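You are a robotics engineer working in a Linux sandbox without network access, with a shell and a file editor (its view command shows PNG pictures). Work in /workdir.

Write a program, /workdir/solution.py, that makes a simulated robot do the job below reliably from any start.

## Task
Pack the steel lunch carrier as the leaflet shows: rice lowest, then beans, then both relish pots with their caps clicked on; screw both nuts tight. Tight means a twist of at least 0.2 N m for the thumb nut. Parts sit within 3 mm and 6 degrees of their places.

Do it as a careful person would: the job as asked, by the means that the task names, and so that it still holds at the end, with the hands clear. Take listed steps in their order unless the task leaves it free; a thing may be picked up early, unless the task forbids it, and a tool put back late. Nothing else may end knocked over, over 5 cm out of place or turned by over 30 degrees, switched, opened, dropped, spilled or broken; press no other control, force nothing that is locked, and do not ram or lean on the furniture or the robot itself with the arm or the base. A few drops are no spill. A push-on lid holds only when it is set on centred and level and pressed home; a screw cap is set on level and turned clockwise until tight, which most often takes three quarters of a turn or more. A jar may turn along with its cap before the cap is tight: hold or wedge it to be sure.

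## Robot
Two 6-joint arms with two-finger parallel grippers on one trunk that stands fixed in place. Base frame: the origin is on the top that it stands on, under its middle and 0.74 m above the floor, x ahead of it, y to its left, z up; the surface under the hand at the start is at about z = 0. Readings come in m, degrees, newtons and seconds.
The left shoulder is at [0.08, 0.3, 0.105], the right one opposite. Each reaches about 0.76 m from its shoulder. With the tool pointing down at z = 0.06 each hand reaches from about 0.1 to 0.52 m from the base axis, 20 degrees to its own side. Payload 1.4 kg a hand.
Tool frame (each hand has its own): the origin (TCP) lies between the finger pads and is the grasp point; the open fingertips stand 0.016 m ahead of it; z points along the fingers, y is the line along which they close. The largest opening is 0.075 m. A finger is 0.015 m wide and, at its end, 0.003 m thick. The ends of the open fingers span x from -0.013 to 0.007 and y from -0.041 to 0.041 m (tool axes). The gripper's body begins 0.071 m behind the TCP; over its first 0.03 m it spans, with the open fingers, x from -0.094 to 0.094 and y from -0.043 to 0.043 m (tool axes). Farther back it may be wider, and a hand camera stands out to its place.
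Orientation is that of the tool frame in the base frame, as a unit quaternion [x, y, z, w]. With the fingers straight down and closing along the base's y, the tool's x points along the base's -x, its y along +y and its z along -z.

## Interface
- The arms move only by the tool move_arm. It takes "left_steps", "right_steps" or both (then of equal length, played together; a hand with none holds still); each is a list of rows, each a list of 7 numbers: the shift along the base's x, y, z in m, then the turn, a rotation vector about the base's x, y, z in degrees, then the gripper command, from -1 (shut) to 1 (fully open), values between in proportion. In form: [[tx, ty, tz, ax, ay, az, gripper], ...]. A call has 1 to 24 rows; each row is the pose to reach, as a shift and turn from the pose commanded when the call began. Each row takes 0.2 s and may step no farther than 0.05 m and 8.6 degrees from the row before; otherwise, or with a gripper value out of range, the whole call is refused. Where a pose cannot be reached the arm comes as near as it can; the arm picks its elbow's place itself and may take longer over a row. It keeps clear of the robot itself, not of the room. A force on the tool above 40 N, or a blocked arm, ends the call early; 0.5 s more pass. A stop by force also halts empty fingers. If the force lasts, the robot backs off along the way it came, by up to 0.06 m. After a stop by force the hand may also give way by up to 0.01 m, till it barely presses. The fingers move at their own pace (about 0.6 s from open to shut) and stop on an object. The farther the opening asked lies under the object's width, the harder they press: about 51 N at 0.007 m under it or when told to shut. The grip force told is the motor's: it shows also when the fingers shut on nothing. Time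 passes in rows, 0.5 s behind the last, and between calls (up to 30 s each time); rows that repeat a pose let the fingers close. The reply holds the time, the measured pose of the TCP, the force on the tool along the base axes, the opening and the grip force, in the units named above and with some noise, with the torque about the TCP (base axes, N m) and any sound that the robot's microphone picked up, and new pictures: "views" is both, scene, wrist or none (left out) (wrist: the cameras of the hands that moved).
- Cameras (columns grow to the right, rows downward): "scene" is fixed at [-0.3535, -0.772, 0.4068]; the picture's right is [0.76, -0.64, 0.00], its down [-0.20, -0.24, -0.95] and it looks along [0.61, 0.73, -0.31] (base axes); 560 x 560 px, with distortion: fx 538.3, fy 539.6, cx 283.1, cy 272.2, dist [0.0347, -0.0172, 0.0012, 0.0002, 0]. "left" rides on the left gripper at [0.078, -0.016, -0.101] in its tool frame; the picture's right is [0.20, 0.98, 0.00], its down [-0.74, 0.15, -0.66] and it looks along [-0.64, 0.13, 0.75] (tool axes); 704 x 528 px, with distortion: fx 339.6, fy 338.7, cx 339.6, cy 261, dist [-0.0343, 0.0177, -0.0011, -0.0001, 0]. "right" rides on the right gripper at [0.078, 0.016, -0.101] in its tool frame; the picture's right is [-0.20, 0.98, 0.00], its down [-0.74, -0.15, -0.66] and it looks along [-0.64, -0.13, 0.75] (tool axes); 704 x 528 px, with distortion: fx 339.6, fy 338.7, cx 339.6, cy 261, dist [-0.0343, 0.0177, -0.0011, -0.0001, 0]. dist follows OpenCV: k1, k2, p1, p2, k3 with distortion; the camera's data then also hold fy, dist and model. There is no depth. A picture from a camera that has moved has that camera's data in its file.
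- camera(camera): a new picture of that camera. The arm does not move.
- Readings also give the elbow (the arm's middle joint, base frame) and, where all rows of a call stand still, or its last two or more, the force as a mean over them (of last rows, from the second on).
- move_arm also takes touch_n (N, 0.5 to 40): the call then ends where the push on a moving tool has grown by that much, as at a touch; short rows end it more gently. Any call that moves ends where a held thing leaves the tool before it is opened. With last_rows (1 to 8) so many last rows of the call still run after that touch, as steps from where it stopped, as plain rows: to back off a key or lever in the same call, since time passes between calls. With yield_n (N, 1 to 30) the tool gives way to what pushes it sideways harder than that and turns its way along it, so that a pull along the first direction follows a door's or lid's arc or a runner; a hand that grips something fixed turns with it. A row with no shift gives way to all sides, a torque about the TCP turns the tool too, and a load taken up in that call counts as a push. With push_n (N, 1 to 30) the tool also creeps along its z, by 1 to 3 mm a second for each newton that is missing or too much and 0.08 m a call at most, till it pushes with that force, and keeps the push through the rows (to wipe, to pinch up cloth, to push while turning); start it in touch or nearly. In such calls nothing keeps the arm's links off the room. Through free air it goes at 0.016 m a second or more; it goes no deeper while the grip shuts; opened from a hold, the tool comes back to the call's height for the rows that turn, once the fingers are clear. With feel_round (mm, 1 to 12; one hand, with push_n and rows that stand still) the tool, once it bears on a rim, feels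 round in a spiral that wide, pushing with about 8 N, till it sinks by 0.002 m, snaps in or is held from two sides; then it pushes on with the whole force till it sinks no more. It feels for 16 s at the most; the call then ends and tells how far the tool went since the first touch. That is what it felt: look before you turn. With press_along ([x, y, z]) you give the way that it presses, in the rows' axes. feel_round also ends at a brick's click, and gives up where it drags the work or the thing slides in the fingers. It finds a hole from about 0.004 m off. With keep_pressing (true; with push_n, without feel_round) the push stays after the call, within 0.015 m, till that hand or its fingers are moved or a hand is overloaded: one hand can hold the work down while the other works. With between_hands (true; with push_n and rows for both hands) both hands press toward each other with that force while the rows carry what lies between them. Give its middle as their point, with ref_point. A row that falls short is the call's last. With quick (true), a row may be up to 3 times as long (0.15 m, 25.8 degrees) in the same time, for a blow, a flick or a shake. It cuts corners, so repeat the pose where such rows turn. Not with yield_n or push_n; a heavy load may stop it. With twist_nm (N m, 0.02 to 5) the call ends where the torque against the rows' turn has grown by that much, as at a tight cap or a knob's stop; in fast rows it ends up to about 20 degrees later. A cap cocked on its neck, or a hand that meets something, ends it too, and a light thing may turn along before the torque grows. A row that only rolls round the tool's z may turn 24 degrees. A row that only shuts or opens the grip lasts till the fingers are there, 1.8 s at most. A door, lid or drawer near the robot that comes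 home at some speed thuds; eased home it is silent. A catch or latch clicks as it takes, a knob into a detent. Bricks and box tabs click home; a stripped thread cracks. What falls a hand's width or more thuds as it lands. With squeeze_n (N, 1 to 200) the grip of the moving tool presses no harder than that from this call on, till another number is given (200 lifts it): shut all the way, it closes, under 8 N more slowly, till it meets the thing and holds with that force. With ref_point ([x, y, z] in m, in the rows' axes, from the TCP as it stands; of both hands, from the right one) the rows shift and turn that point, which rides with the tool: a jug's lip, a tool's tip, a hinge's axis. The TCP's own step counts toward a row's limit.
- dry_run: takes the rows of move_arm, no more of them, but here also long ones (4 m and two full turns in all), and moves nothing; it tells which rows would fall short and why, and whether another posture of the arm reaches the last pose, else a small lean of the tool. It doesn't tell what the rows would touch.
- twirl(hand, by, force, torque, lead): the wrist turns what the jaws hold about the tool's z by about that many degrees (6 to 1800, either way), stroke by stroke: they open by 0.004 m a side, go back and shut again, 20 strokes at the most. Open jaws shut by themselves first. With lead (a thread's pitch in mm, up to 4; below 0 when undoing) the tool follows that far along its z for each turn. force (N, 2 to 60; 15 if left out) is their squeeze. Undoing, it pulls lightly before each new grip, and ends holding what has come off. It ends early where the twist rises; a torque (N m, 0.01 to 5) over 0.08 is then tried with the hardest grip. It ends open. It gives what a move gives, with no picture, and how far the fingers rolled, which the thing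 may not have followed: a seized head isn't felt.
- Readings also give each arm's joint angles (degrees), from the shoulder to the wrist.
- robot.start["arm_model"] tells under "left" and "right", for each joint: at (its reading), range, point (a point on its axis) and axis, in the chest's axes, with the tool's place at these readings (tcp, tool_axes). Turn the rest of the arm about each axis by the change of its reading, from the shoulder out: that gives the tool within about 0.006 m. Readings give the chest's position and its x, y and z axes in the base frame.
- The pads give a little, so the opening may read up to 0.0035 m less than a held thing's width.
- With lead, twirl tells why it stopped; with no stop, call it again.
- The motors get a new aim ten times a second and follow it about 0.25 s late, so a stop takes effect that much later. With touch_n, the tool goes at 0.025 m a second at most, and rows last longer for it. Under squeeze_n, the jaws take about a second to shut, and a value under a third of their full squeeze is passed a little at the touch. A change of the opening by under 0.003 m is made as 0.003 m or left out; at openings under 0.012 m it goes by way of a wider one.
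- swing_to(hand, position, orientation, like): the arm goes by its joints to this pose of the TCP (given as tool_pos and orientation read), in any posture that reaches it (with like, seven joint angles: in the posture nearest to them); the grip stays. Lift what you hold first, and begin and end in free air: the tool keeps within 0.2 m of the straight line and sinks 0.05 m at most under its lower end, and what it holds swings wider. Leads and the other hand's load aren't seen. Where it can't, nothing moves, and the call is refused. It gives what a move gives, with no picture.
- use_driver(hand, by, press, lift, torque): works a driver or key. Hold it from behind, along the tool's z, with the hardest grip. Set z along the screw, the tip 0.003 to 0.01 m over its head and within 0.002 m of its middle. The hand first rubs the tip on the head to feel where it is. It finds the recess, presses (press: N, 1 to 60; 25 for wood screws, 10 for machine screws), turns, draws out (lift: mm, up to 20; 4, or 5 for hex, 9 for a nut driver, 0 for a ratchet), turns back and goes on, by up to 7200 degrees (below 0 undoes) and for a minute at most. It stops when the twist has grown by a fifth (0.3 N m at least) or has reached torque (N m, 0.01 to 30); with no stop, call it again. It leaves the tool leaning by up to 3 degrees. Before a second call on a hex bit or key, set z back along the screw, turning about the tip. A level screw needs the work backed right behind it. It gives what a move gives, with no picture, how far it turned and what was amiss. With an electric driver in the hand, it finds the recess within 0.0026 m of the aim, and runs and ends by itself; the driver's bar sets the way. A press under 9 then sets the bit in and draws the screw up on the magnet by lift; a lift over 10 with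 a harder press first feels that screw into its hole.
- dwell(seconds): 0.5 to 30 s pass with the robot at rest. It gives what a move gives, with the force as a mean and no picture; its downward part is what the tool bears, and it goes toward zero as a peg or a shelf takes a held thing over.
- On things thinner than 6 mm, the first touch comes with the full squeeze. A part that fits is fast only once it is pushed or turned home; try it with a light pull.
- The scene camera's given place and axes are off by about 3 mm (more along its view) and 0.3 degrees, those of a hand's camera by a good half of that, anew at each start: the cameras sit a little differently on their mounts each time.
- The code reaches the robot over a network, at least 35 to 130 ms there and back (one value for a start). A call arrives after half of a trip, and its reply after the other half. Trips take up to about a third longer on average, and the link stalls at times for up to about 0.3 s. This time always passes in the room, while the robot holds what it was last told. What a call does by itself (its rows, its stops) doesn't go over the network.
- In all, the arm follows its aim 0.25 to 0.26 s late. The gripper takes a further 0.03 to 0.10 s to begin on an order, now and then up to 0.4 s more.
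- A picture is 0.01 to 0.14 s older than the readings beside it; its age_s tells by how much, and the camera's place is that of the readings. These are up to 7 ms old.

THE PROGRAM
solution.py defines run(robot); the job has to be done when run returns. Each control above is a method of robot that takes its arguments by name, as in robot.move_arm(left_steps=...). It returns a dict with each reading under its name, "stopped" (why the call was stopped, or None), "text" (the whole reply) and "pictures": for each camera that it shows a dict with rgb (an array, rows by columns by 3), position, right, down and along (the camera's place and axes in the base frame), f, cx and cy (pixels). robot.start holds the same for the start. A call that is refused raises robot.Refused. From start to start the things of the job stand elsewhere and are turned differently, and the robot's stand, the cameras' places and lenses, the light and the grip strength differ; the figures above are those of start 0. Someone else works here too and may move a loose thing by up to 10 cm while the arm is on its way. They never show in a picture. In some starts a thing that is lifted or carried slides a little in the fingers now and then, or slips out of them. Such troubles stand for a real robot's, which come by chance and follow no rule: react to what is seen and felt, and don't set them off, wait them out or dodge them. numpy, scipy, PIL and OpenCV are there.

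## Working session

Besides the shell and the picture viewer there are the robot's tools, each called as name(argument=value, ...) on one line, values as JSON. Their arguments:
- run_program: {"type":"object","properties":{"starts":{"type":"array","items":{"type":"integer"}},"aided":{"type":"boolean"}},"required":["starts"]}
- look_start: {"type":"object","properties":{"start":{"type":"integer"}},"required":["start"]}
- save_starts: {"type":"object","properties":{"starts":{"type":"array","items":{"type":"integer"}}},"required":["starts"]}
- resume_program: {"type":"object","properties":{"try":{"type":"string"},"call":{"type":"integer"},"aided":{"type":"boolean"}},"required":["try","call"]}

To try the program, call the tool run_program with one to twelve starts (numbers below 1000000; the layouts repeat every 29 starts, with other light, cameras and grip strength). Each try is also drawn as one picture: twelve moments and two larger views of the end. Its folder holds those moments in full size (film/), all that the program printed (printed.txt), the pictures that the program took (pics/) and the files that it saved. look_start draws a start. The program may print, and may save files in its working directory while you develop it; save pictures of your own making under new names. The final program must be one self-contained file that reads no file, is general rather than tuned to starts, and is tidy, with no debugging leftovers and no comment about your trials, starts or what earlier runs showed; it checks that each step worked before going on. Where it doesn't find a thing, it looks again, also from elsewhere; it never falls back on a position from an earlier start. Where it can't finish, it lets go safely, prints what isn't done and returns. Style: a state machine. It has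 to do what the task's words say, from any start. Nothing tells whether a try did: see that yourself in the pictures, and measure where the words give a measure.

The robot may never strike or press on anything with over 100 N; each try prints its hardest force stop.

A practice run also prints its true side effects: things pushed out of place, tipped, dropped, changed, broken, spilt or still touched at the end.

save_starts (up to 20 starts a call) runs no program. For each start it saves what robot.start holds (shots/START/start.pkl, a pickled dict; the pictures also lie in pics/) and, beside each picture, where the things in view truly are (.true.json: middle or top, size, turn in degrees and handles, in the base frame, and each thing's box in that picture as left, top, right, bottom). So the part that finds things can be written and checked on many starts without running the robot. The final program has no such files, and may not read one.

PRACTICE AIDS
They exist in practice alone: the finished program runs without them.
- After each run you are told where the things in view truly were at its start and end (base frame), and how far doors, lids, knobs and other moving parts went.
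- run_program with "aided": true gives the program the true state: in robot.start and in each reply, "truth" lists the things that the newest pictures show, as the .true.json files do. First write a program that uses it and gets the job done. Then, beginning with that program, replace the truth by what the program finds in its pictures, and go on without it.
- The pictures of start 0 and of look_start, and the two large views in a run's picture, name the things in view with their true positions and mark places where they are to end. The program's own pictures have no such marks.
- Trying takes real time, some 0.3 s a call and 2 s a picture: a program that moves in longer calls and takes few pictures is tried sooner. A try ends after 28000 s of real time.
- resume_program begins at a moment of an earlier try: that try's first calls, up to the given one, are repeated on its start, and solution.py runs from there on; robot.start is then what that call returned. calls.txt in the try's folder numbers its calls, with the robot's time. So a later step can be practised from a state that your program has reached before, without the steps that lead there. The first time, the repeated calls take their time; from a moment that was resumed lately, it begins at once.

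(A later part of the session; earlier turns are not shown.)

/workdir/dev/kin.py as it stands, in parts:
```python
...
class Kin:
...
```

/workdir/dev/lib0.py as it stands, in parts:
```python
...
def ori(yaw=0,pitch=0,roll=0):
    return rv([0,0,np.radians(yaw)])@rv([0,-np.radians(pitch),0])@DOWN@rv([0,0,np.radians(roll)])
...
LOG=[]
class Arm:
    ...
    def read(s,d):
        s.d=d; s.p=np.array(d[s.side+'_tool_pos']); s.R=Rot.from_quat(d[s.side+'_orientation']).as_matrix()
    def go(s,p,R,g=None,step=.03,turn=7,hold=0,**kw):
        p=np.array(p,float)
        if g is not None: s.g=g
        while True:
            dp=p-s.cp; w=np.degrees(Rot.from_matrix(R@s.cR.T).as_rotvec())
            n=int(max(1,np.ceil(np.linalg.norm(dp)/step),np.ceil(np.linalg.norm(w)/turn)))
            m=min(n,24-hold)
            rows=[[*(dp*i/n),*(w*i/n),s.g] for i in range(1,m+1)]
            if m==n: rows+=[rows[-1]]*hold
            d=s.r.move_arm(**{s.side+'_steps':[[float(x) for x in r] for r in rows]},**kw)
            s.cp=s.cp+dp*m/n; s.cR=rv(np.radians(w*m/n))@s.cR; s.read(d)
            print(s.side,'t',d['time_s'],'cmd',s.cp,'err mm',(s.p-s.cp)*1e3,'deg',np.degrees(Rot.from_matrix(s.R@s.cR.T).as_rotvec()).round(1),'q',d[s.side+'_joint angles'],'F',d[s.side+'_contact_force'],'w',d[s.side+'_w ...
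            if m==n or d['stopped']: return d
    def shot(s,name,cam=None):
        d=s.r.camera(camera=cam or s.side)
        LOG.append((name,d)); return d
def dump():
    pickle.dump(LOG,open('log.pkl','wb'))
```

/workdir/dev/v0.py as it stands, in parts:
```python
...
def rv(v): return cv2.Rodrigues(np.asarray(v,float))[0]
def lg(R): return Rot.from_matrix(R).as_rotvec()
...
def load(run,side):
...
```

```bash
cd /workdir/dev; cat > em.py <<'E'
import sys
from v0 import *
from kin import Kin
def chain(k,q,dq,dp=None):
    # returns rigid motion (M,t) of the last link from model pose, plus current joint axes/points
    M=np.eye(3); t=np.zeros(3); ax=[];pt=[]
    for i in range(6):
        a=M@k.ax[i]; p=M@k.pt[i]+t; ax.append(a); pt.append(p)
        S=rv(a*np.radians(q[i]+dq[i]-k.at[i])); M=S@M; t=S@(t-p)+p
    return M,t,np.array(ax),np.array(pt)
def torques(k,q):
    M,t,ax,pt=chain(k,q,np.zeros(6)); tcp=M@k.tcp+t
    com=[(1.47,(pt[1]+pt[2])/2,1),(.98,(pt[2]+pt[3])/2,2),(.47,pt[4],3),(.4,pt[5],4),(.6,pt[5]*.5+tcp*.5,5)]
    return np.array([sum(m*np.cross(c-pt[i],[0,0,-9.8])@ax[i] for m,c,l in com if l>=i) for i in range(6)])
for run in ('006_start1','006_start9'):
    D,st=pickle.load(open(f'poses_{run}.pkl','rb')); k=Kin(st,'left')
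    prev=k.at
    for d in D:
        d['tau']=torques(k,d['q']); d['dir']=np.clip((d['q']-prev)/.5,-1,1); prev=d['q']
    D=[d for i,d in enumerate(D) if i not in (10,11,12)]
    groups=dict(off=6,camt=3,camr=3,base=3,baser=2,flex=3,back=6,scale=6,link=3)
    def resid(x,use):
        P={};a=0
        for g,n in groups.items():
            P[g]=x[a:a+n] if g in use else np.zeros(n); a+=n*(g in use)
        o=[]
        for d in D:
            dq=P['off']+np.r_[0,P['flex'],0,0]*d['tau']+P['back']*d['dir']+P['scale']*(d['q']-k.at)/100
            M0,t0,ax,pt=chain(k,d['q'],np.zeros(6)); M1,t1,_,_=chain(k,d['q'],dq)
            B=rv(np.radians(np.r_[P['baser'],0]))
            E=M1@M0.T; p=E@(d['p0']+d['tR']@P['camt']/1e3-t0)+t1+P['base']/1e3+sum(P['link'][i]/1e3*u/np.linalg.norm(u) for i,u in enumerate([pt[2]-pt[1],pt[3]-pt[2],d['tR'][:,2]]))
            p=B@(p-k.pt[0])+k.pt[0]; R=B@E@d['R0']@rv(np.radians(P['camr']))
            tip=d['R0'].T@(d['tp']-d['p0'])
            o.append(np.r_[(p+R@tip-d['p']-d['R']@tip)*1e3,np.degrees(lg(R@d['R'].T))*3])
        return np.r_[np.ravel(o),x*.03],P
    for use in (['off'],['off','camt','camr'],['off','camt','camr','flex'],['off','camt','camr','base'],['off','camt','camr','base','back'],['off','camt','camr','base','flex','back'],['off','camt','camr','base','flex','back','link','baser'],list(groups)):
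        n=sum(groups[g] for g in use); r=least_squares(lambda x:resid(x,use)[0],np.zeros(n))
        e=r.fun[:-n].reshape(-1,6); P=resid(r.x,use)[1]
        print(run,'rms mm',e[:,:3].std(0).round(2),'deg',(e[:,3:].std(0)/3).round(2),' '.join(f'{g}{P[g].round(2)}' for g in use))
E
python3 em.py
```

```text
006_start1 rms mm [0.71 2.34 1.41] deg [0.13 0.12 0.12] off[ 0.13 -1.92  1.32 -1.62 -0.5   0.26]
006_start1 rms mm [0.94 2.03 1.02] deg [0.16 0.11 0.12] off[  0.19  -1.39   0.9   -1.69  -0.6  -26.76] camt[-18.36 -54.32  -0.33] camr[ -0.08  17.89 -20.36]
006_start1 rms mm [0.94 2.01 0.42] deg [0.15 0.14 0.12] off[  0.19  -2.33   2.78  -1.59  -0.51 -23.34] camt[-14.67 -47.91   0.84] camr[  0.03  15.58 -17.85] flex[ 0.16 -0.41  1.12]
006_start1 rms mm [0.29 0.47 0.29] deg [0.14 0.1  0.12] off[-0.2  -0.22  0.52 -2.66 -0.62 -0.2 ] camt[-0.24 -0.64 -2.03] camr[ 0.07  0.21 -0.03] base[-8.83  1.27  1.69]
006_start1 rms mm [0.23 0.21 0.26] deg [0.13 0.08 0.06] off[-0.13 -0.15  0.28 -2.52 -0.6  -0.99] camt[-0.55 -2.54 -3.99] camr[ 0.09  0.75 -0.69] base[-9.12  1.51 -0.92] back[-0.12  0.03  0.   -0.03 -0.03 -0.03]
006_start1 rms mm [0.24 0.22 0.24] deg [0.13 0.06 0.06] off[-0.14 -0.4  -0.27 -2.57 -0.59 -0.33] camt[-0.33 -1.11 -3.34] camr[ 0.12  0.31 -0.19] base[-8.94  1.42 -0.11] flex[0.04 0.13 0.04] back[-0.11  0.01  0.   -0.03 -0.04 -0.03]
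006_start1 rms mm [0.22 0.21 0.15] deg [0.08 0.07 0.06] off[-0.22 -0.17  0.75 -2.63 -0.76  0.16] camt[-0.34 -0.02 -2.14] camr[ 0.21 -0.03  0.23] base[-8.64  1.71 -1.17] flex[ 0.04 -0.06  0.15] back[-0.11 -0.   -0.01 -0.03 -0.02 -0.02] link[ 0.18  0.19 -2.08] baser[ 0.08 -0.41]
006_start1 rms mm [0.21 0.2  0.15] deg [0.04 0.06 0.04] off[-0.18 -1.83  1.57 -2.65 -0.71 -0.17] camt[-0.42 -0.57 -0.78] camr[ 0.22  0.12 -0.1 ] base[-8.98  1.78  0.99] baser[ 0.08 -0.32] flex[ 0.21 -0.2   0.49] back[-0.11  0.   -0.01 -0.03  0.   -0.02] scale[-0.1  -2.56 -0.23 -0.2  -1.99 -0.06] link[ 0.85  0.76 -0.59]
006_start9 rms mm [0.98 0.62 0.31] deg [0.22 0.13 0.13] off[ 0.93 -0.21 -0.21  0.08  1.34  0.1 ]
006_start9 rms mm [0.9  0.54 0.26] deg [0.15 0.1  0.13] off[ 0.77 -0.01 -0.03 -0.02  1.34 -5.13] camt[ -1.58 -11.68  -1.01] camr[-0.33  3.27 -3.84]
006_start9 rms mm [0.9  0.52 0.27] deg [0.15 0.08 0.13] off[ 0.78 -0.25 -0.55  0.02  1.31 -5.73] camt[ -2.02 -12.86  -0.99] camr[-0.32  3.69 -4.27] flex[ 0.04  0.11 -0.35]
006_start9 rms mm [0.33 0.36 0.27] deg [0.15 0.1  0.13] off[ 0.32 -0.08 -0.16  0.15  1.39 -4.64] camt[-1.34 -8.72 -0.86] camr[-0.27  2.62 -3.16] base[-0.9  -3.11 -0.54]
006_start9 rms mm [0.2  0.22 0.25] deg [0.14 0.09 0.07] off[ 0.36 -0.04 -0.31  0.23  1.41 -3.62] camt[-0.97 -6.72 -2.8 ] camr[-0.25  1.95 -2.43] base[-1.15 -2.96 -2.85] back[-0.1   0.04  0.01 -0.02 -0.05 -0.01]
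006_start9 rms mm [0.2  0.22 0.24] deg [0.14 0.07 0.07] off[ 0.36 -0.27 -0.16  0.18  1.43 -3.76] camt[-1.   -6.98 -2.28] camr[-0.22  2.03 -2.54] base[-0.94 -3.08 -2.28] flex[ 0.04 -0.02  0.23] back[-0.1   0.02  0.01 -0.02 -0.05 -0.01]
006_start9 rms mm [0.19 0.2  0.17] deg [0.07 0.07 0.07] off[ 0.35 -0.03  0.09 -0.08  1.36 -1.44] camt[-0.31 -2.19  1.98] camr[-0.14  0.54 -0.75] base[-0.51 -3.09 -2.71] flex[ 0.06 -0.    0.15] back[-0.1  -0.    0.01 -0.02 -0.03 -0.01] link[ 0.66  0.38 -4.98] baser[-0.1  -0.49]
006_start9 rms mm [0.17 0.19 0.15] deg [0.06 0.06 0.07] off[ 0.4  -2.78  1.66 -0.13  1.4  -0.97] camt[-0.18 -1.07  2.09] camr[-0.12  0.19 -0.47] base[-1.01 -3.05 -2.4 ] baser[-0.1  -0.44] flex[ 0.35 -0.28  0.46] back[-0.1   0.    0.01 -0.02 -0.02 -0.01] scale[-0.19 -4.52 -0.45 -0.31 -1.02 -0.04] link[ 1.91  1.17 -3.55]
```

```bash
cd /workdir/dev; python3 - <<'E'
s=open('lib0.py').read()
s=s.replace("            print(s.side,'t'","            short=[v for k,v in d.items() if 'out of reach' in k]\n            if short or d['stopped']: s.cp,s.cR=s.p.copy(),s.R.copy(); print(s.side,p,short,d['stopped'])\n            say(s.side,'t'")
s=s.replace("if m==n or d['stopped']: return d","if m==n or d['stopped'] or short: return d")
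s=s.replace("LOG=[]","LOG=[]\nFH=open('log.txt','w')\ndef say(*a): print(*a,file=FH,flush=True)")
open('lib0.py','w').write(s)
E
cat lib0.py > ../solution.py; cat >> ../solution.py <<'E'
def run(robot):
    L,R=Arm(robot,'left'),Arm(robot,'right')
    def sh(A,p,o,n,g=None):
        A.go(p,ori(*o),hold=2 if g is None else 5,g=g); d=A.shot(n); d.update({k:v for k,v in A.d.items() if k not in d})
    p=np.array([.33,.3,.12]); o=ori(0,5)
    L.go(p,o)
    for i in range(6):
        L.read(robot.dwell(seconds=.5)); say('dwell',(L.p-p)*1e3,L.d['left_contact_force'])
    for ax in range(3):
        for s in (1,1,1,-1,-1,-1):
            p=p.copy(); p[ax]+=s*.0005; L.go(p,o,hold=2)
    for g in (1,.5,0,-.5,-.85,-1,1): sh(L,[.4,.3,.2],(0,70),'F',g)
    R.go([.36,-.25,.2],ori(0,20))
    for g in (1,.5,0,-.5,-.85,-1,1): sh(R,[.4,-.25,.26],(0,75),'F',g)
    R.go([.33,-.25,.2],ori(0,20))
    for p,o in [([.24,-.26,.16],(0,5)),([.2,-.28,.14],(0,0)),([.18,-.26,.08],(0,0)),([.22,-.26,.06],(0,0)),([.2,-.36,.07],(0,0)),([.21,-.38,.06],(-20,-10)),([.22,-.36,.06],(-70,0)),([.2,-.3,.06],(-70,0)),([.2,-.26,.07],(60,0)),([.24,-.26,.07],(0,20)),
       ([.27,-.26,.09],(0,0)),([.28,-.25,.085],(70,0)),([.23,-.3,.11],(0,10)),([.265,-.37,.10],(-10,35)),([.24,-.3,.15],(0,10)),([.28,-.3,.2],(-50,25)),([.33,-.36,.2],(-20,20)),([.24,-.26,.2],(30,15)),
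       ([.2,-.2,.2],(60,12)),([.23,-.15,.2],(60,12)),([.24,-.08,.2],(70,15)),([.2,-.08,.2],(20,20)),([.3,-.08,.2],(60,25)),([.27,-.14,.2],(80,40)),([.27,-.12,.2],(40,50)),([.3,-.1,.2],(30,20)),([.15,-.15,.2],(40,15)),([.15,-.12,.12],(20,0)),([.15,-.1,.06],(10,0)),([.15,-.15,.2],(40,15))]:
        sh(R,p,o,'R')
    L.go([.3,.25,.2],ori(-30,20))
    R.go([.25,-.25,.2],ori(20,15))
    for p,o in [([.25,.15,.14],(-60,5)),([.25,.07,.12],(-80,5)),([.25,.06,.2],(-80,20)),([.34,.04,.12],(-100,10)),([.34,-.02,.08],(-100,25)),([.34,.06,.12],(-80,10)),([.18,.08,.1],(-50,0)),([.17,.03,.07],(-40,0))]:
        sh(L,p,o,'L')
    LOG.append(('start',robot.start))
    dump()
E
```

```text
(no output)
```

run_program(starts=[9])

```text
start 9: the program ran to its end; ended at 154 s after 133 calls; force stops 1, the hardest at 41 N; side effects: lunch frame is still touched; picture: runs/007_start9/film.png
truly, at the start (base frame, m): lunch carrier frame middle [0.26, -0.083, 0.084], turned -91.0 degrees; rice tin middle [0.205, 0.314, 0.031], turned 0.0 degrees; dished tin lid middle [0.363, 0.444, 0.015], turned 180.0 degrees; bean tin middle [0.205, 0.184, 0.031], turned 0.0 degrees; dished tin lid middle [0.363, 0.314, 0.015], turned 180.0 degrees; relish tin middle [0.205, 0.444, 0.031], turned 0.0 degrees; dished tin lid middle [0.363, 0.184, 0.015], turned 180.0 degrees; relish pot middle [0.16, -0.221, 0.02], turned 180.0 degrees; relish pot middle [0.16, -0.289, 0.02], turned 180.0 degrees; carrying bar middle [0.29, -0.266, 0.032], turned -90.0 degrees; red lunch spoon middle [0.32, -0.356, 0.078], turned -90.0 degrees; blue lunch fork middle [0.32, -0.406, 0.077], turned -90.0 degrees; relish pot cap middle [0.228, -0.221, 0.013], turned 180.0 degrees; thumb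 nut middle [0.16, -0.396, 0.016], turned 180.0 degrees; relish pot cap middle [0.228, -0.289, 0.013], turned 180.0 degrees; thumb nut middle [0.228, -0.396, 0.016], turned 180.0 degrees
truly, at the end (base frame, m): lunch carrier frame middle [0.205, -0.066, 0.084], turned -49.0 degrees; rice tin middle [0.205, 0.314, 0.031], turned 0.0 degrees; dished tin lid middle [0.363, 0.444, 0.015], turned 180.0 degrees; bean tin middle [0.205, 0.184, 0.031], turned 0.0 degrees; dished tin lid middle [0.363, 0.314, 0.015], turned 180.0 degrees; relish tin middle [0.205, 0.444, 0.031], turned 0.0 degrees; dished tin lid middle [0.363, 0.184, 0.015], turned 180.0 degrees; relish pot middle [0.164, -0.224, 0.02], turned 180.0 degrees; relish pot middle [0.163, -0.292, 0.02], turned 180.0 degrees; carrying bar middle [0.293, -0.269, 0.032], turned -90.0 degrees; red lunch spoon middle [0.328, -0.364, 0.078], turned -105.0 degrees; blue lunch fork middle [0.323, -0.409, 0.077], turned -92.0 degrees; relish pot cap middle [0.232, -0.224, 0.013], turned 180.0 degrees; relish pot cap middle [0.231, -0.292, 0.013], turned 180.0 degrees; thumb nut middle [0.231, -0.399, 0.016], turned 180.0 degrees; small green board middle [0.249, -0.314, 0.019], turned -90.0 degrees
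right [ 0.2  -0.26  0.07] ["row 13 (row 13: the arm would meet the robot's body; short by 0.002 m and 7.0 degrees)"] None
right [ 0.15 -0.1   0.06] [] stopped in row 5 (right hand): the force on the tool passed its limit at 41 N (the readings are from after the stop); the commanded pose is now the measured one
```

```bash
cd /workdir/dev; head -27 ../runs/007_start9/log.txt | sed 's/q \[.*\] F/F/' | cut -c1-130; python3 -c "
import pickle,cv2,numpy as np
L=pickle.load(open('../runs/007_start9/log.pkl','rb'))
def im(i): return list(L[i][1]['pictures'].values())[0]['rgb'][:,:,::-1]
ims=[cv2.putText(im(i).copy()[:360],str(i),(5,25),0,.8,(0,255,255),2) for i in (20,21,23,24,25,27,29,30,33,34,37,38,39,41,49)]
cv2.imwrite('/tmp/a.png',np.vstack([np.hstack(ims[k:k+3]) for k in range(0,15,3)]))
"
```

```text
left t 1.2 cmd [0.33 0.3  0.12] err mm [ 0.9 -1.2 -1.2] deg [ 0.   0.1 -0.1] F [4.7, -0.9, 1.0] w 0.075 None
dwell [ 0.8 -1.2 -1.3] [1.2, 0.3, 0.9]
dwell [ 0.8 -1.2 -1.3] [1.5, 0.0, 1.2]
dwell [ 0.8 -1.2 -1.3] [1.3, 0.6, -0.4]
dwell [ 0.8 -1.2 -1.3] [1.6, 0.1, 0.6]
dwell [ 0.8 -1.2 -1.3] [1.6, 0.2, 1.2]
dwell [ 0.8 -1.2 -1.3] [1.3, 0.3, 0.9]
left t 9.2 cmd [0.3305 0.3    0.12  ] err mm [ 0.3 -0.9 -1.3] deg [ 0.   0.2 -0.1] F [0.8, -0.2, -0.3] w 0.075 None
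left t 10.4 cmd [0.331 0.3   0.12 ] err mm [-0.2 -0.9 -1.3] deg [ 0.   0.2 -0.1] F [0.9, -0.8, 0.4] w 0.075 None
left t 11.7 cmd [0.3315 0.3    0.12  ] err mm [-0.7 -0.9 -1.3] deg [ 0.   0.2 -0.1] F [0.4, 1.1, 0.9] w 0.075 None
left t 12.9 cmd [0.331 0.3   0.12 ] err mm [-0.2 -0.9 -1.3] deg [ 0.   0.2 -0.1] F [0.2, -1.0, 0.9] w 0.075 None
left t 14.1 cmd [0.3305 0.3    0.12  ] err mm [ 0.2 -0.8 -1. ] deg [ 0.   0.1 -0.1] F [2.0, -0.1, 0.5] w 0.075 None
left t 15.4 cmd [0.33 0.3  0.12] err mm [-0.2 -0.6 -0.9] deg [ 0.   0.1 -0.1] F [1.4, -0.7, 2.3] w 0.075 None
left t 16.6 cmd [0.33   0.3005 0.12  ] err mm [-0.3 -1.2 -0.8] deg [ 0.   0.1 -0.1] F [2.3, -0.7, 0.6] w 0.075 None
left t 17.9 cmd [0.33  0.301 0.12 ] err mm [-0.3 -1.7 -0.8] deg [ 0.   0.1 -0.1] F [1.8, 0.1, 0.9] w 0.075 None
left t 19.1 cmd [0.33   0.3015 0.12  ] err mm [-0.4 -1.8 -0.6] deg [ 0.   0.1 -0.1] F [1.7, -0.7, -0.3] w 0.075 None
left t 20.3 cmd [0.33  0.301 0.12 ] err mm [-0.4 -1.4 -0.6] deg [ 0.   0.1 -0.2] F [1.1, -0.7, -0.9] w 0.075 None
left t 21.5 cmd [0.33   0.3005 0.12  ] err mm [-0.4 -0.8 -0.6] deg [ 0.   0.1 -0.2] F [1.3, -0.6, 1.4] w 0.075 None
left t 22.8 cmd [0.33 0.3  0.12] err mm [-0.4 -0.8 -0.6] deg [ 0.   0.1 -0.2] F [0.4, 0.1, 0.5] w 0.075 None
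left t 24.0 cmd [0.33   0.3    0.1205] err mm [-0.4 -0.8 -1.1] deg [ 0.  -0.  -0.2] F [-0.3, 0.4, -0.9] w 0.075 None
left t 25.2 cmd [0.33  0.3   0.121] err mm [-0.4 -0.8 -1.6] deg [ 0.  -0.  -0.2] F [0.4, -0.3, 0.2] w 0.075 None
left t 26.4 cmd [0.33   0.3    0.1215] err mm [-0.4 -0.8 -1.9] deg [ 0.   0.1 -0.2] F [-0.9, 0.0, -1.1] w 0.075 None
left t 27.6 cmd [0.33  0.3   0.121] err mm [-0.4 -0.8 -1.3] deg [ 0.  -0.  -0.2] F [-0.2, 0.4, -1.1] w 0.075 None
left t 28.9 cmd [0.33   0.3    0.1205] err mm [-0.3 -0.8 -0.8] deg [ 0.  -0.  -0.2] F [0.2, -0.7, -0.8] w 0.075 None
left t 30.3 cmd [0.33 0.3  0.12] err mm [-0.2 -0.4 -0.4] deg [ 0.  -0.  -0.2] F [1.0, -0.2, 0.8] w 0.075 None
left t 33.9 cmd [0.4 0.3 0.2] err mm [-0.3 -0.3 -0.6] deg [ 0.1  0.4 -0.3] F [1.4, -0.5, 0.5] w 0.075 None
left t 36.0 cmd [0.4 0.3 0.2] err mm [ 0.  -0.6 -1.3] deg [ 0.1  0.1 -0.3] F [0.8, 0.3, 0.9] w 0.056 None
```

View /tmp/a.png

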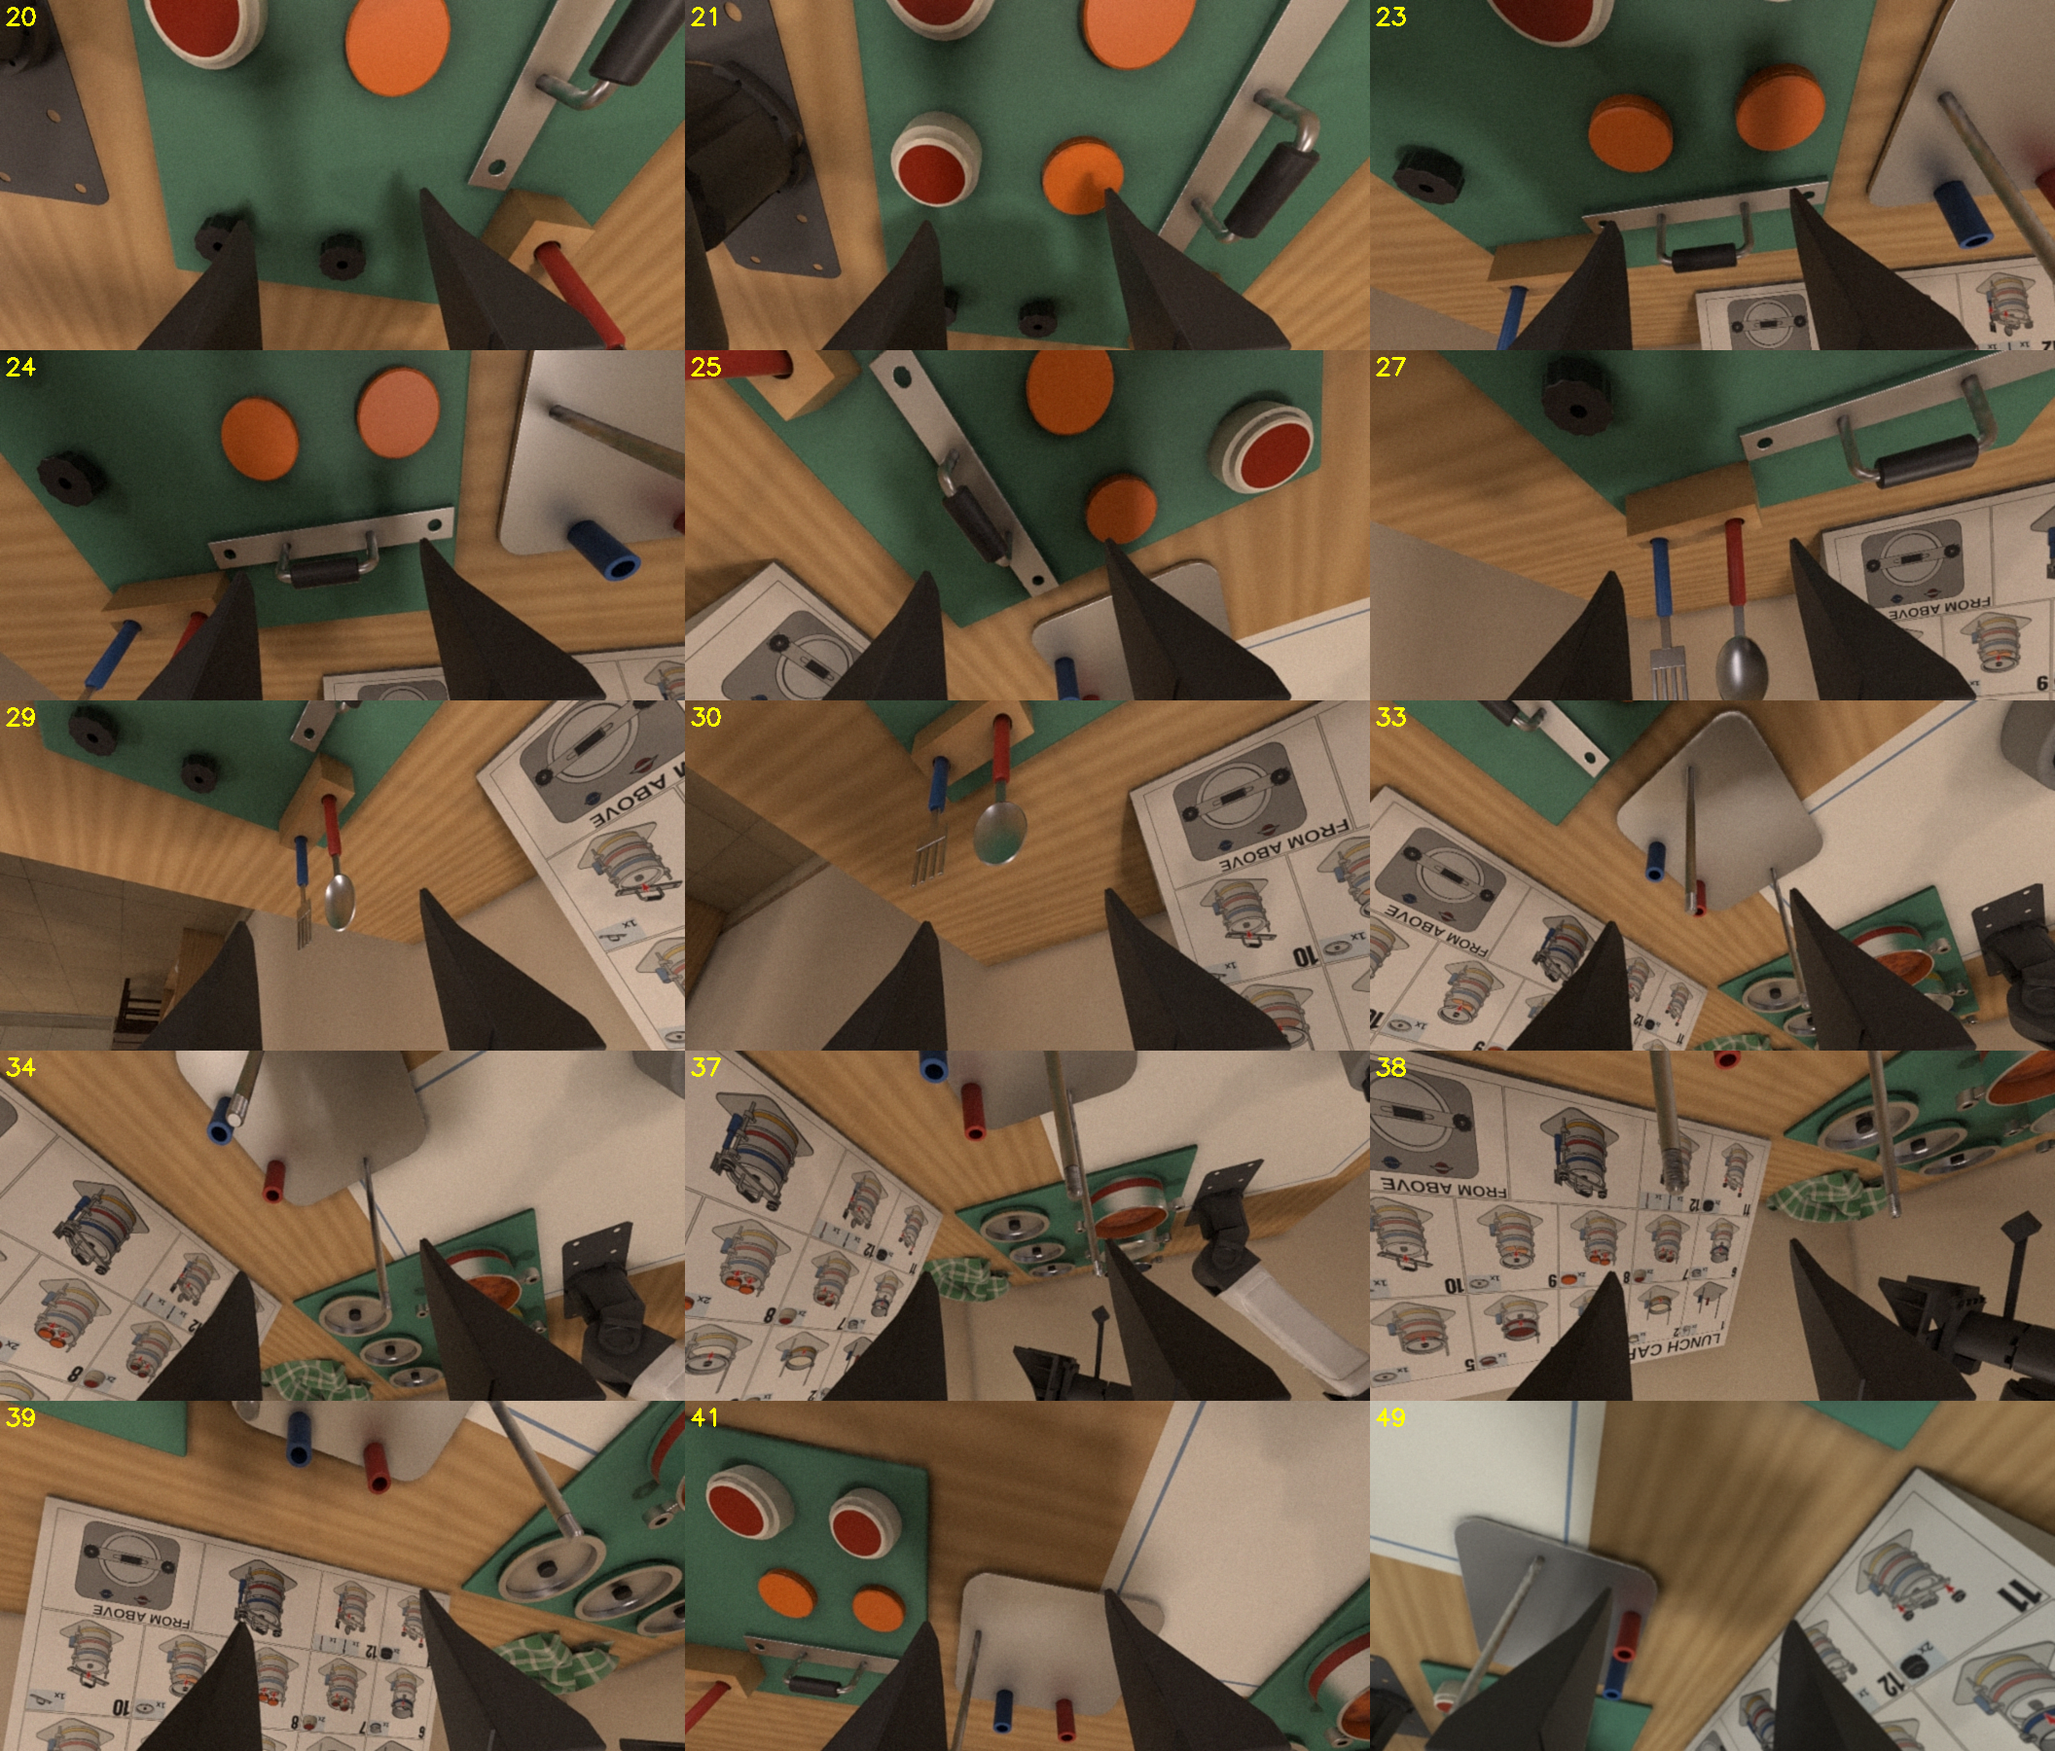

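```bash
cd /workdir/dev; python3 -c "
import pickle,cv2,numpy as np
L=pickle.load(open('../runs/007_start9/log.pkl','rb'))
def im(i): return list(L[i][1]['pictures'].values())[0]['rgb'][:,:,::-1]
def c(i,x,y,w=110,g=.75):
    a=im(i)[max(0,y-w//2):,max(0,x-w//2):][:w,:w]; a=(255*(a/255.)**g).astype(np.uint8)
    return cv2.putText(cv2.resize(a,(400,400),interpolation=cv2.INTER_CUBIC),str(i),(5,25),0,.8,(0,255,255),2)
ims=[c(38,310,110),c(38,535,140),c(34,245,55),c(39,200,110),c(25,595,95,130),c(21,260,165),c(27,212,50,100,.5),c(21,410,180),c(25,225,40),c(21,600,170,200),c(27,378,320,130),c(27,305,320,130),c(37,390,110),c(24,610,200),c(23,470,110)]
cv2.imwrite('/tmp/a.png',np.vstack([np.hstack(ims[k:k+5]) for k in range(0,15,5)]))
"
```

```text
(no output)
```

View /tmp/a.png

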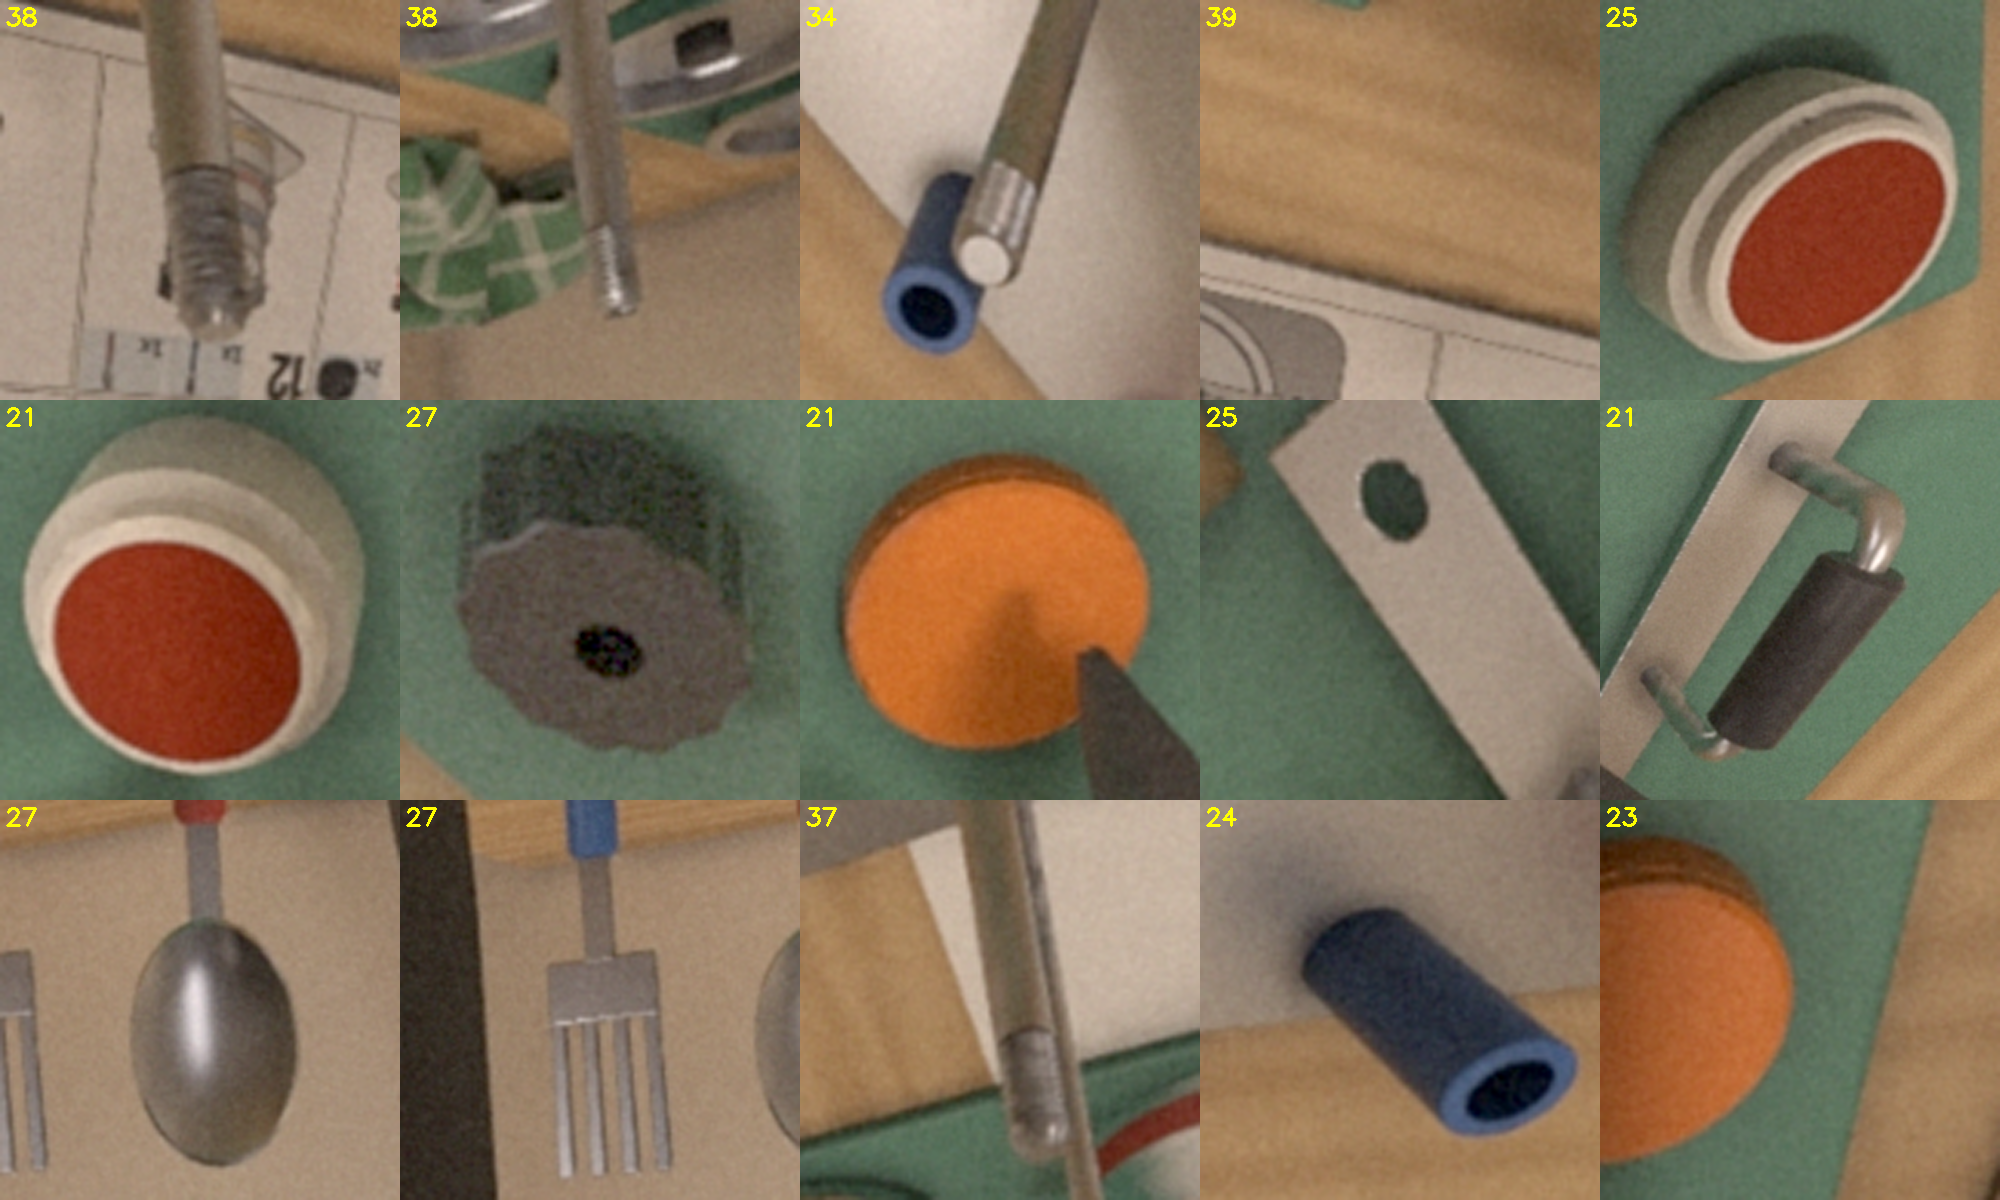

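```bash
mkdir -p /workdir/dev/src; cd /workdir/dev/src; cat > a_geometry.py <<'E'
import itertools
from dataclasses import dataclass, field

import cv2
import numpy as np

DEG = np.pi / 180
X, Y, Z = np.eye(3)


# ---------------------------------------------------------------- rigid motions

def vec(*values):
    return np.array(values, float)


def norm(v):
    return np.linalg.norm(v, axis=-1)


def unit(v):
    return v / (norm(v)[..., None] + 1e-12)


def wrap(angle, period=360.0):
    return (angle + period / 2) % period - period / 2


def rotation(rotvec):
    return cv2.Rodrigues(np.asarray(rotvec, float))[0]


def rotvec(matrix):
    skew = vec(matrix[2, 1] - matrix[1, 2], matrix[0, 2] - matrix[2, 0], matrix[1, 0] - matrix[0, 1]) / 2
    angle = np.arctan2(norm(skew), (np.trace(matrix) - 1) / 2)
    return unit(skew) * angle if angle < 3 else cv2.Rodrigues(np.ascontiguousarray(matrix))[0].ravel()


def pose(position=(0, 0, 0), axes=np.eye(3)):
    T = np.eye(4)
    T[:3, :3], T[:3, 3] = axes, position
    return T


def tidy_pose(position, axes):
    u, _, vt = np.linalg.svd(np.array(axes, float))
    return pose(position, u @ vt)


def upright(position, yaw=0.0):
    return pose(position, rotation(Z * yaw * DEG))


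def inverse(T):
    return pose(-T[:3, 3] @ T[:3, :3], T[:3, :3].T)


def place(T, points):
    return np.asarray(points) @ T[:3, :3].T + T[:3, 3]


def shifted(T, shift):
    return pose(T[:3, 3] + shift, T[:3, :3])


def raised(T, height):
    return shifted(T, Z * height)


def nudged(T, twist):
    """T shifted by twist[:3] and turned about its own origin by twist[3:], along the outer axes."""
    return pose(T[:3, 3] + twist[:3], rotation(twist[3:]) @ T[:3, :3])


def between(A, B):
    """The twist that nudges A onto B."""
    return np.r_[B[:3, 3] - A[:3, 3], rotvec(B[:3, :3] @ A[:3, :3].T)]


def turned_about(point, rotvec_):
    R = rotation(rotvec_)
    return pose(point - R @ point, R)


def yaw_of(T):
    return np.arctan2(T[1, 0], T[0, 0]) / DEG


def tilt_of(T):
    return np.arccos(np.clip(T[2, 2], -1, 1)) / DEG


def heading(v):
    return np.arctan2(v[1], v[0]) / DEG


def hand_pose(position, yaw=0.0, pitch=0.0):
    """Fingers down, the camera looking toward yaw; pitch swings the fingers that way too."""
    return pose(position, rotation(Z * yaw * DEG) @ rotation(Y * (180 - pitch) * DEG))


# ---------------------------------------------------------------- arm kinematics

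class Chain:
    """One arm's joints, and the calibration that turns motor readings into true poses.

    The calibration holds six joint offsets, a shift and a turn of the arm's foot,
    and a shift and a turn of the camera on its mount.
    """

    SPREAD = np.r_[vec(1, 1, 1, 4, 4, 4) * DEG, 15, 15, 15, vec(.3, .3, .3) * DEG, 2, 2, 2, vec(.25, .25, .25) * DEG]

    def __init__(self, start, side):
        model = start["arm_model"][side]
        self.real = [i for i, (low, high) in enumerate(model["range"]) if high > low]
        chest = vec(*start["chest position"])
        self.at = np.array(model["at"])[self.real] * DEG
        self.low, self.high = np.array(model["range"])[self.real].T * DEG
        self.points = (np.array(model["point"])[self.real] + chest) * 1000
        self.axes = unit(np.array(model["axis"])[self.real])
        self.tool = tidy_pose((chest + model["tcp"]) * 1000, np.transpose(model["tool_axes"]))
        self.foot = self.points[0] * vec(1, 1, 0)
        self.calibration = np.zeros(18)

    def forward(self, q, true=True):
        """The tool's pose, with the joints' axes and a point on each."""
        T = np.eye(4)
        if true:
            q = q + self.calibration[:6]
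            T = shifted(turned_about(self.foot, self.calibration[9:12]), self.calibration[6:9])
        axes, points = self.axes.copy(), self.points.copy()
        for i in range(6):
            axes[i], points[i] = T[:3, :3] @ axes[i], place(T, points[i])
            T = T @ turned_about(self.points[i], self.axes[i] * (q[i] - self.at[i]))
        return T @ self.tool, axes, points

    def tool_pose(self, q, true=True):
        return self.forward(q, true)[0]

    @staticmethod
    def jacobian(point, axes, points):
        return np.r_[np.cross(axes, point - points).T, axes.T]

    def solve(self, goal, q, true=True):
        """Joint angles for a tool pose, heedless of the limits; None where it is out of reach."""
        weight = vec(1, 1, 1, 200, 200, 200)
        for _ in range(30):
            T, axes, points = self.forward(q, true)
            error = between(T, goal) * weight
            if norm(error) < 0.01:
                return q
            J = self.jacobian(T[:3, 3], axes, points) * weight[:, None]
            step = np.linalg.solve(J.T @ J + np.eye(6), J.T @ error)
            q = q + step / max(1, np.abs(step).max() / 0.5)
        return None

    def margin(self, q):
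        """Degrees left to the nearest joint limit."""
        return -np.inf if q is None else min((q - self.low).min(), (self.high - q).min()) / DEG

    def camera_pose(self, q, mount):
        return self.tool_pose(q) @ nudged(mount, self.calibration[12:])

    def camera_jacobian(self, q, mount):
        """How the calibration nudges the camera."""
        T, axes, points = self.forward(q)
        eye = place(T, mount[:3, 3])
        J = np.zeros((6, 18))
        J[:, :6] = self.jacobian(eye, axes, points)
        J[:3, 6:9] = np.eye(3)
        J[:, 9:12] = self.jacobian(eye, np.eye(3), self.foot)
        J[:3, 12:15] = J[3:, 15:] = T[:3, :3]
        return J
E
cat > ../v1.py <<'E'
# offline helpers for measuring the parts
exec(open('/workdir/dev/src/a_geometry.py').read())
import pickle
np.set_printoptions(precision=2,suppress=True,linewidth=200)
def quat_pose(d,side):
    from scipy.spatial.transform import Rotation as Rot
    return pose(np.array(d[side+'_tool_pos'])*1000,Rot.from_quat(d[side+'_orientation']).as_matrix())
def campose(p): return tidy_pose(np.array(p['position'])*1000,np.array([p['right'],p['down'],p['along']]).T)
if __name__=='__main__':
    import os
    for side in ('left','right'):
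        M=[]
        for s in sorted(os.listdir('../shots')):
            if not os.path.exists(f'../shots/{s}/start.pkl'): continue
            st=pickle.load(open(f'../shots/{s}/start.pkl','rb')); c=Chain(st,side); p=st['pictures'][side]
            m=inverse(c.tool)@campose(p); M.append(np.r_[m[:3,3],rotvec(m[:3,:3])/DEG,p['f'],p['cx'],p['cy'],p['dist'][0]*100, st['chest position']])
        M=np.array(M); print(side,M.mean(0),'\n',M.std(0))
        L=pickle.load(open('../runs/007_start9/log.pkl','rb')); st=L[-1][1]; c=Chain(st,side); E=[];Q=[]
        for n,d in L[:-1]:
            if side in d['pictures']:
                T=quat_pose(d,side); m=inverse(T)@campose(d['pictures'][side]); E.append(np.r_[m[:3,3],rotvec(m[:3,:3])/DEG])
                q=np.array(d[side+'_joint angles'])[c.real]*DEG; Q.append((c.solve(T,q,False)-q)/DEG)
        print(np.mean(E,0),np.std(E,0),np.mean(Q,0),np.std(Q,0))
E
cd ..; python3 v1.py
```

```text
left [  77.48  -16.14 -100.17  -34.35  -27.95   74.71  339.6   339.6   261.     -3.43   -0.      0.      0.1 ] 
 [0.61 0.69 0.18 0.07 0.06 0.05 0.   0.   0.   0.   0.   0.   0.  ]
[  78.71  -15.47 -100.4   -34.4   -28.01   74.76] [0.22 0.42 0.28 0.05 0.11 0.08] [ 0.02  0.06 -0.09  0.04  0.03 -0.01] [0.04 0.04 0.06 0.06 0.07 0.06]
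right [  77.72   15.99 -100.55  -29.51  -36.23   96.83  339.6   339.6   261.     -3.43   -0.      0.      0.1 ] 
 [0.79 0.71 0.18 0.07 0.07 0.04 0.   0.   0.   0.   0.   0.   0.  ]
[  77.16   15.62 -100.25  -29.59  -36.32   96.87] [0.52 0.57 0.32 0.1  0.15 0.09] [-0.03  0.02  0.   -0.01 -0.01 -0.05] [0.06 0.06 0.05 0.04 0.06 0.06]
```

```bash
cd /workdir/dev; cat > /tmp/t.py <<'E'
import sys; sys.path.insert(0,'.')
from v1 import *
for run in ('007_start9','006_start1'):
  L=pickle.load(open(f'../runs/{run}/log.pkl','rb')); st=L[-1][1]
  for side in ('left','right'):
    c=Chain(st,side); A=[];b=[];Ar=[];br=[]; m0=inverse(c.tool)@campose(st['pictures'][side])
    for n,d in L[:-1]:
        if side in d['pictures']:
            T=quat_pose(d,side); C=campose(d['pictures'][side])
            A.append(np.c_[T[:3,:3],np.eye(3)]); b.append(C[:3,3]-T[:3,3]); br.append(rotvec(C[:3,:3]@(T@m0)[:3,:3].T)/DEG)
    A=np.vstack(A); b=np.ravel(b); br=np.ravel(br)
    x=np.linalg.lstsq(A,b,rcond=None)[0]; y=np.linalg.lstsq(A,br,rcond=None)[0]
    print(side,x,(A@x-b).reshape(-1,3).std(0),y,(A@y-br).reshape(-1,3).std(0))
    if run[2]=='7' and side=='right': print(np.c_[(A@x-b).reshape(-1,3),(A@y-br).reshape(-1,3)][:16])
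E
python3 /tmp/t.py
```

```text
left [  77.79  -16.01 -101.05    0.05    0.85   -1.03] [0.15 0.15 0.19] [ 0.02  0.11 -0.07  0.03 -0.12 -0.08] [0.04 0.06 0.04]
right [  77.62   16.17 -100.83    1.01   -0.47   -0.37] [0.23 0.31 0.15] [ 0.03  0.1  -0.04  0.06 -0.1  -0.06] [0.13 0.07 0.05]
[[ 0.35  0.32 -0.07  0.01  0.01 -0.05]
 [-0.08  0.12 -0.06 -0.02  0.01  0.  ]
 [-0.08  0.02 -0.06 -0.03 -0.01  0.01]
 [-0.08  0.12 -0.06 -0.03 -0.01  0.02]
 [-0.08  0.02 -0.06 -0.03  0.01  0.03]
 [-0.08  0.02 -0.06 -0.03  0.01  0.03]
 [-0.08  0.02  0.04 -0.02  0.02  0.01]
 [ 0.17 -0.24 -0.03  0.07  0.03 -0.04]
 [-0.48  0.09  0.09  0.02 -0.02  0.03]
 [-0.48  0.1   0.14 -0.01  0.04  0.03]
 [-0.15  0.05  0.24  0.03  0.04 -0.04]
 [-0.28 -0.   -0.31  0.06  0.03  0.03]
 [ 0.29  0.03 -0.16  0.06 -0.03 -0.06]
 [ 0.09  0.12 -0.09 -0.04  0.03  0.03]
 [-0.01 -0.13  0.2   0.02  0.02  0.06]
 [ 0.04  0.14  0.08  0.06  0.07 -0.09]]
left [  77.64  -16.09 -101.33   -0.51   -0.78   -1.17] [0.21 0.23 0.18] [ 0.01  0.06 -0.05 -0.01 -0.05 -0.06] [0.05 0.05 0.05]
right [  77.48   16.11 -101.15   -0.85    0.79   -0.63] [0.14 0.23 0.18] [-0.02  0.02 -0.21 -0.01 -0.03 -0.22] [0.06 0.07 0.07]
```

```bash
cd /workdir/dev; cat > /tmp/t.py <<'E'
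import sys; sys.path.insert(0,'.')
from v1 import *
import os
rows=[]
for side,boxes in (('left',[(250,200),(440,235)]),('right',[(245,238),(440,203)])):
  for b in boxes:
    r=[]
    for s in (0,1,2,3,4,5,6,7,8,9,10,11):
        st=pickle.load(open(f'../shots/{s}/start.pkl','rb')); a=st['pictures'][side]['rgb'][b[1]-25:b[1]+25,b[0]-20:b[0]+20,::-1]
        a=cv2.resize(a,None,fx=4,fy=4,interpolation=cv2.INTER_CUBIC); a[::40,:]=(0,255,255); a[:,::40]=(0,255,255); r.append(a)
    rows.append(np.hstack(r))
cv2.imwrite('/tmp/a.png',np.vstack(rows))
E
python3 /tmp/t.py
```

```text
(no output)
```

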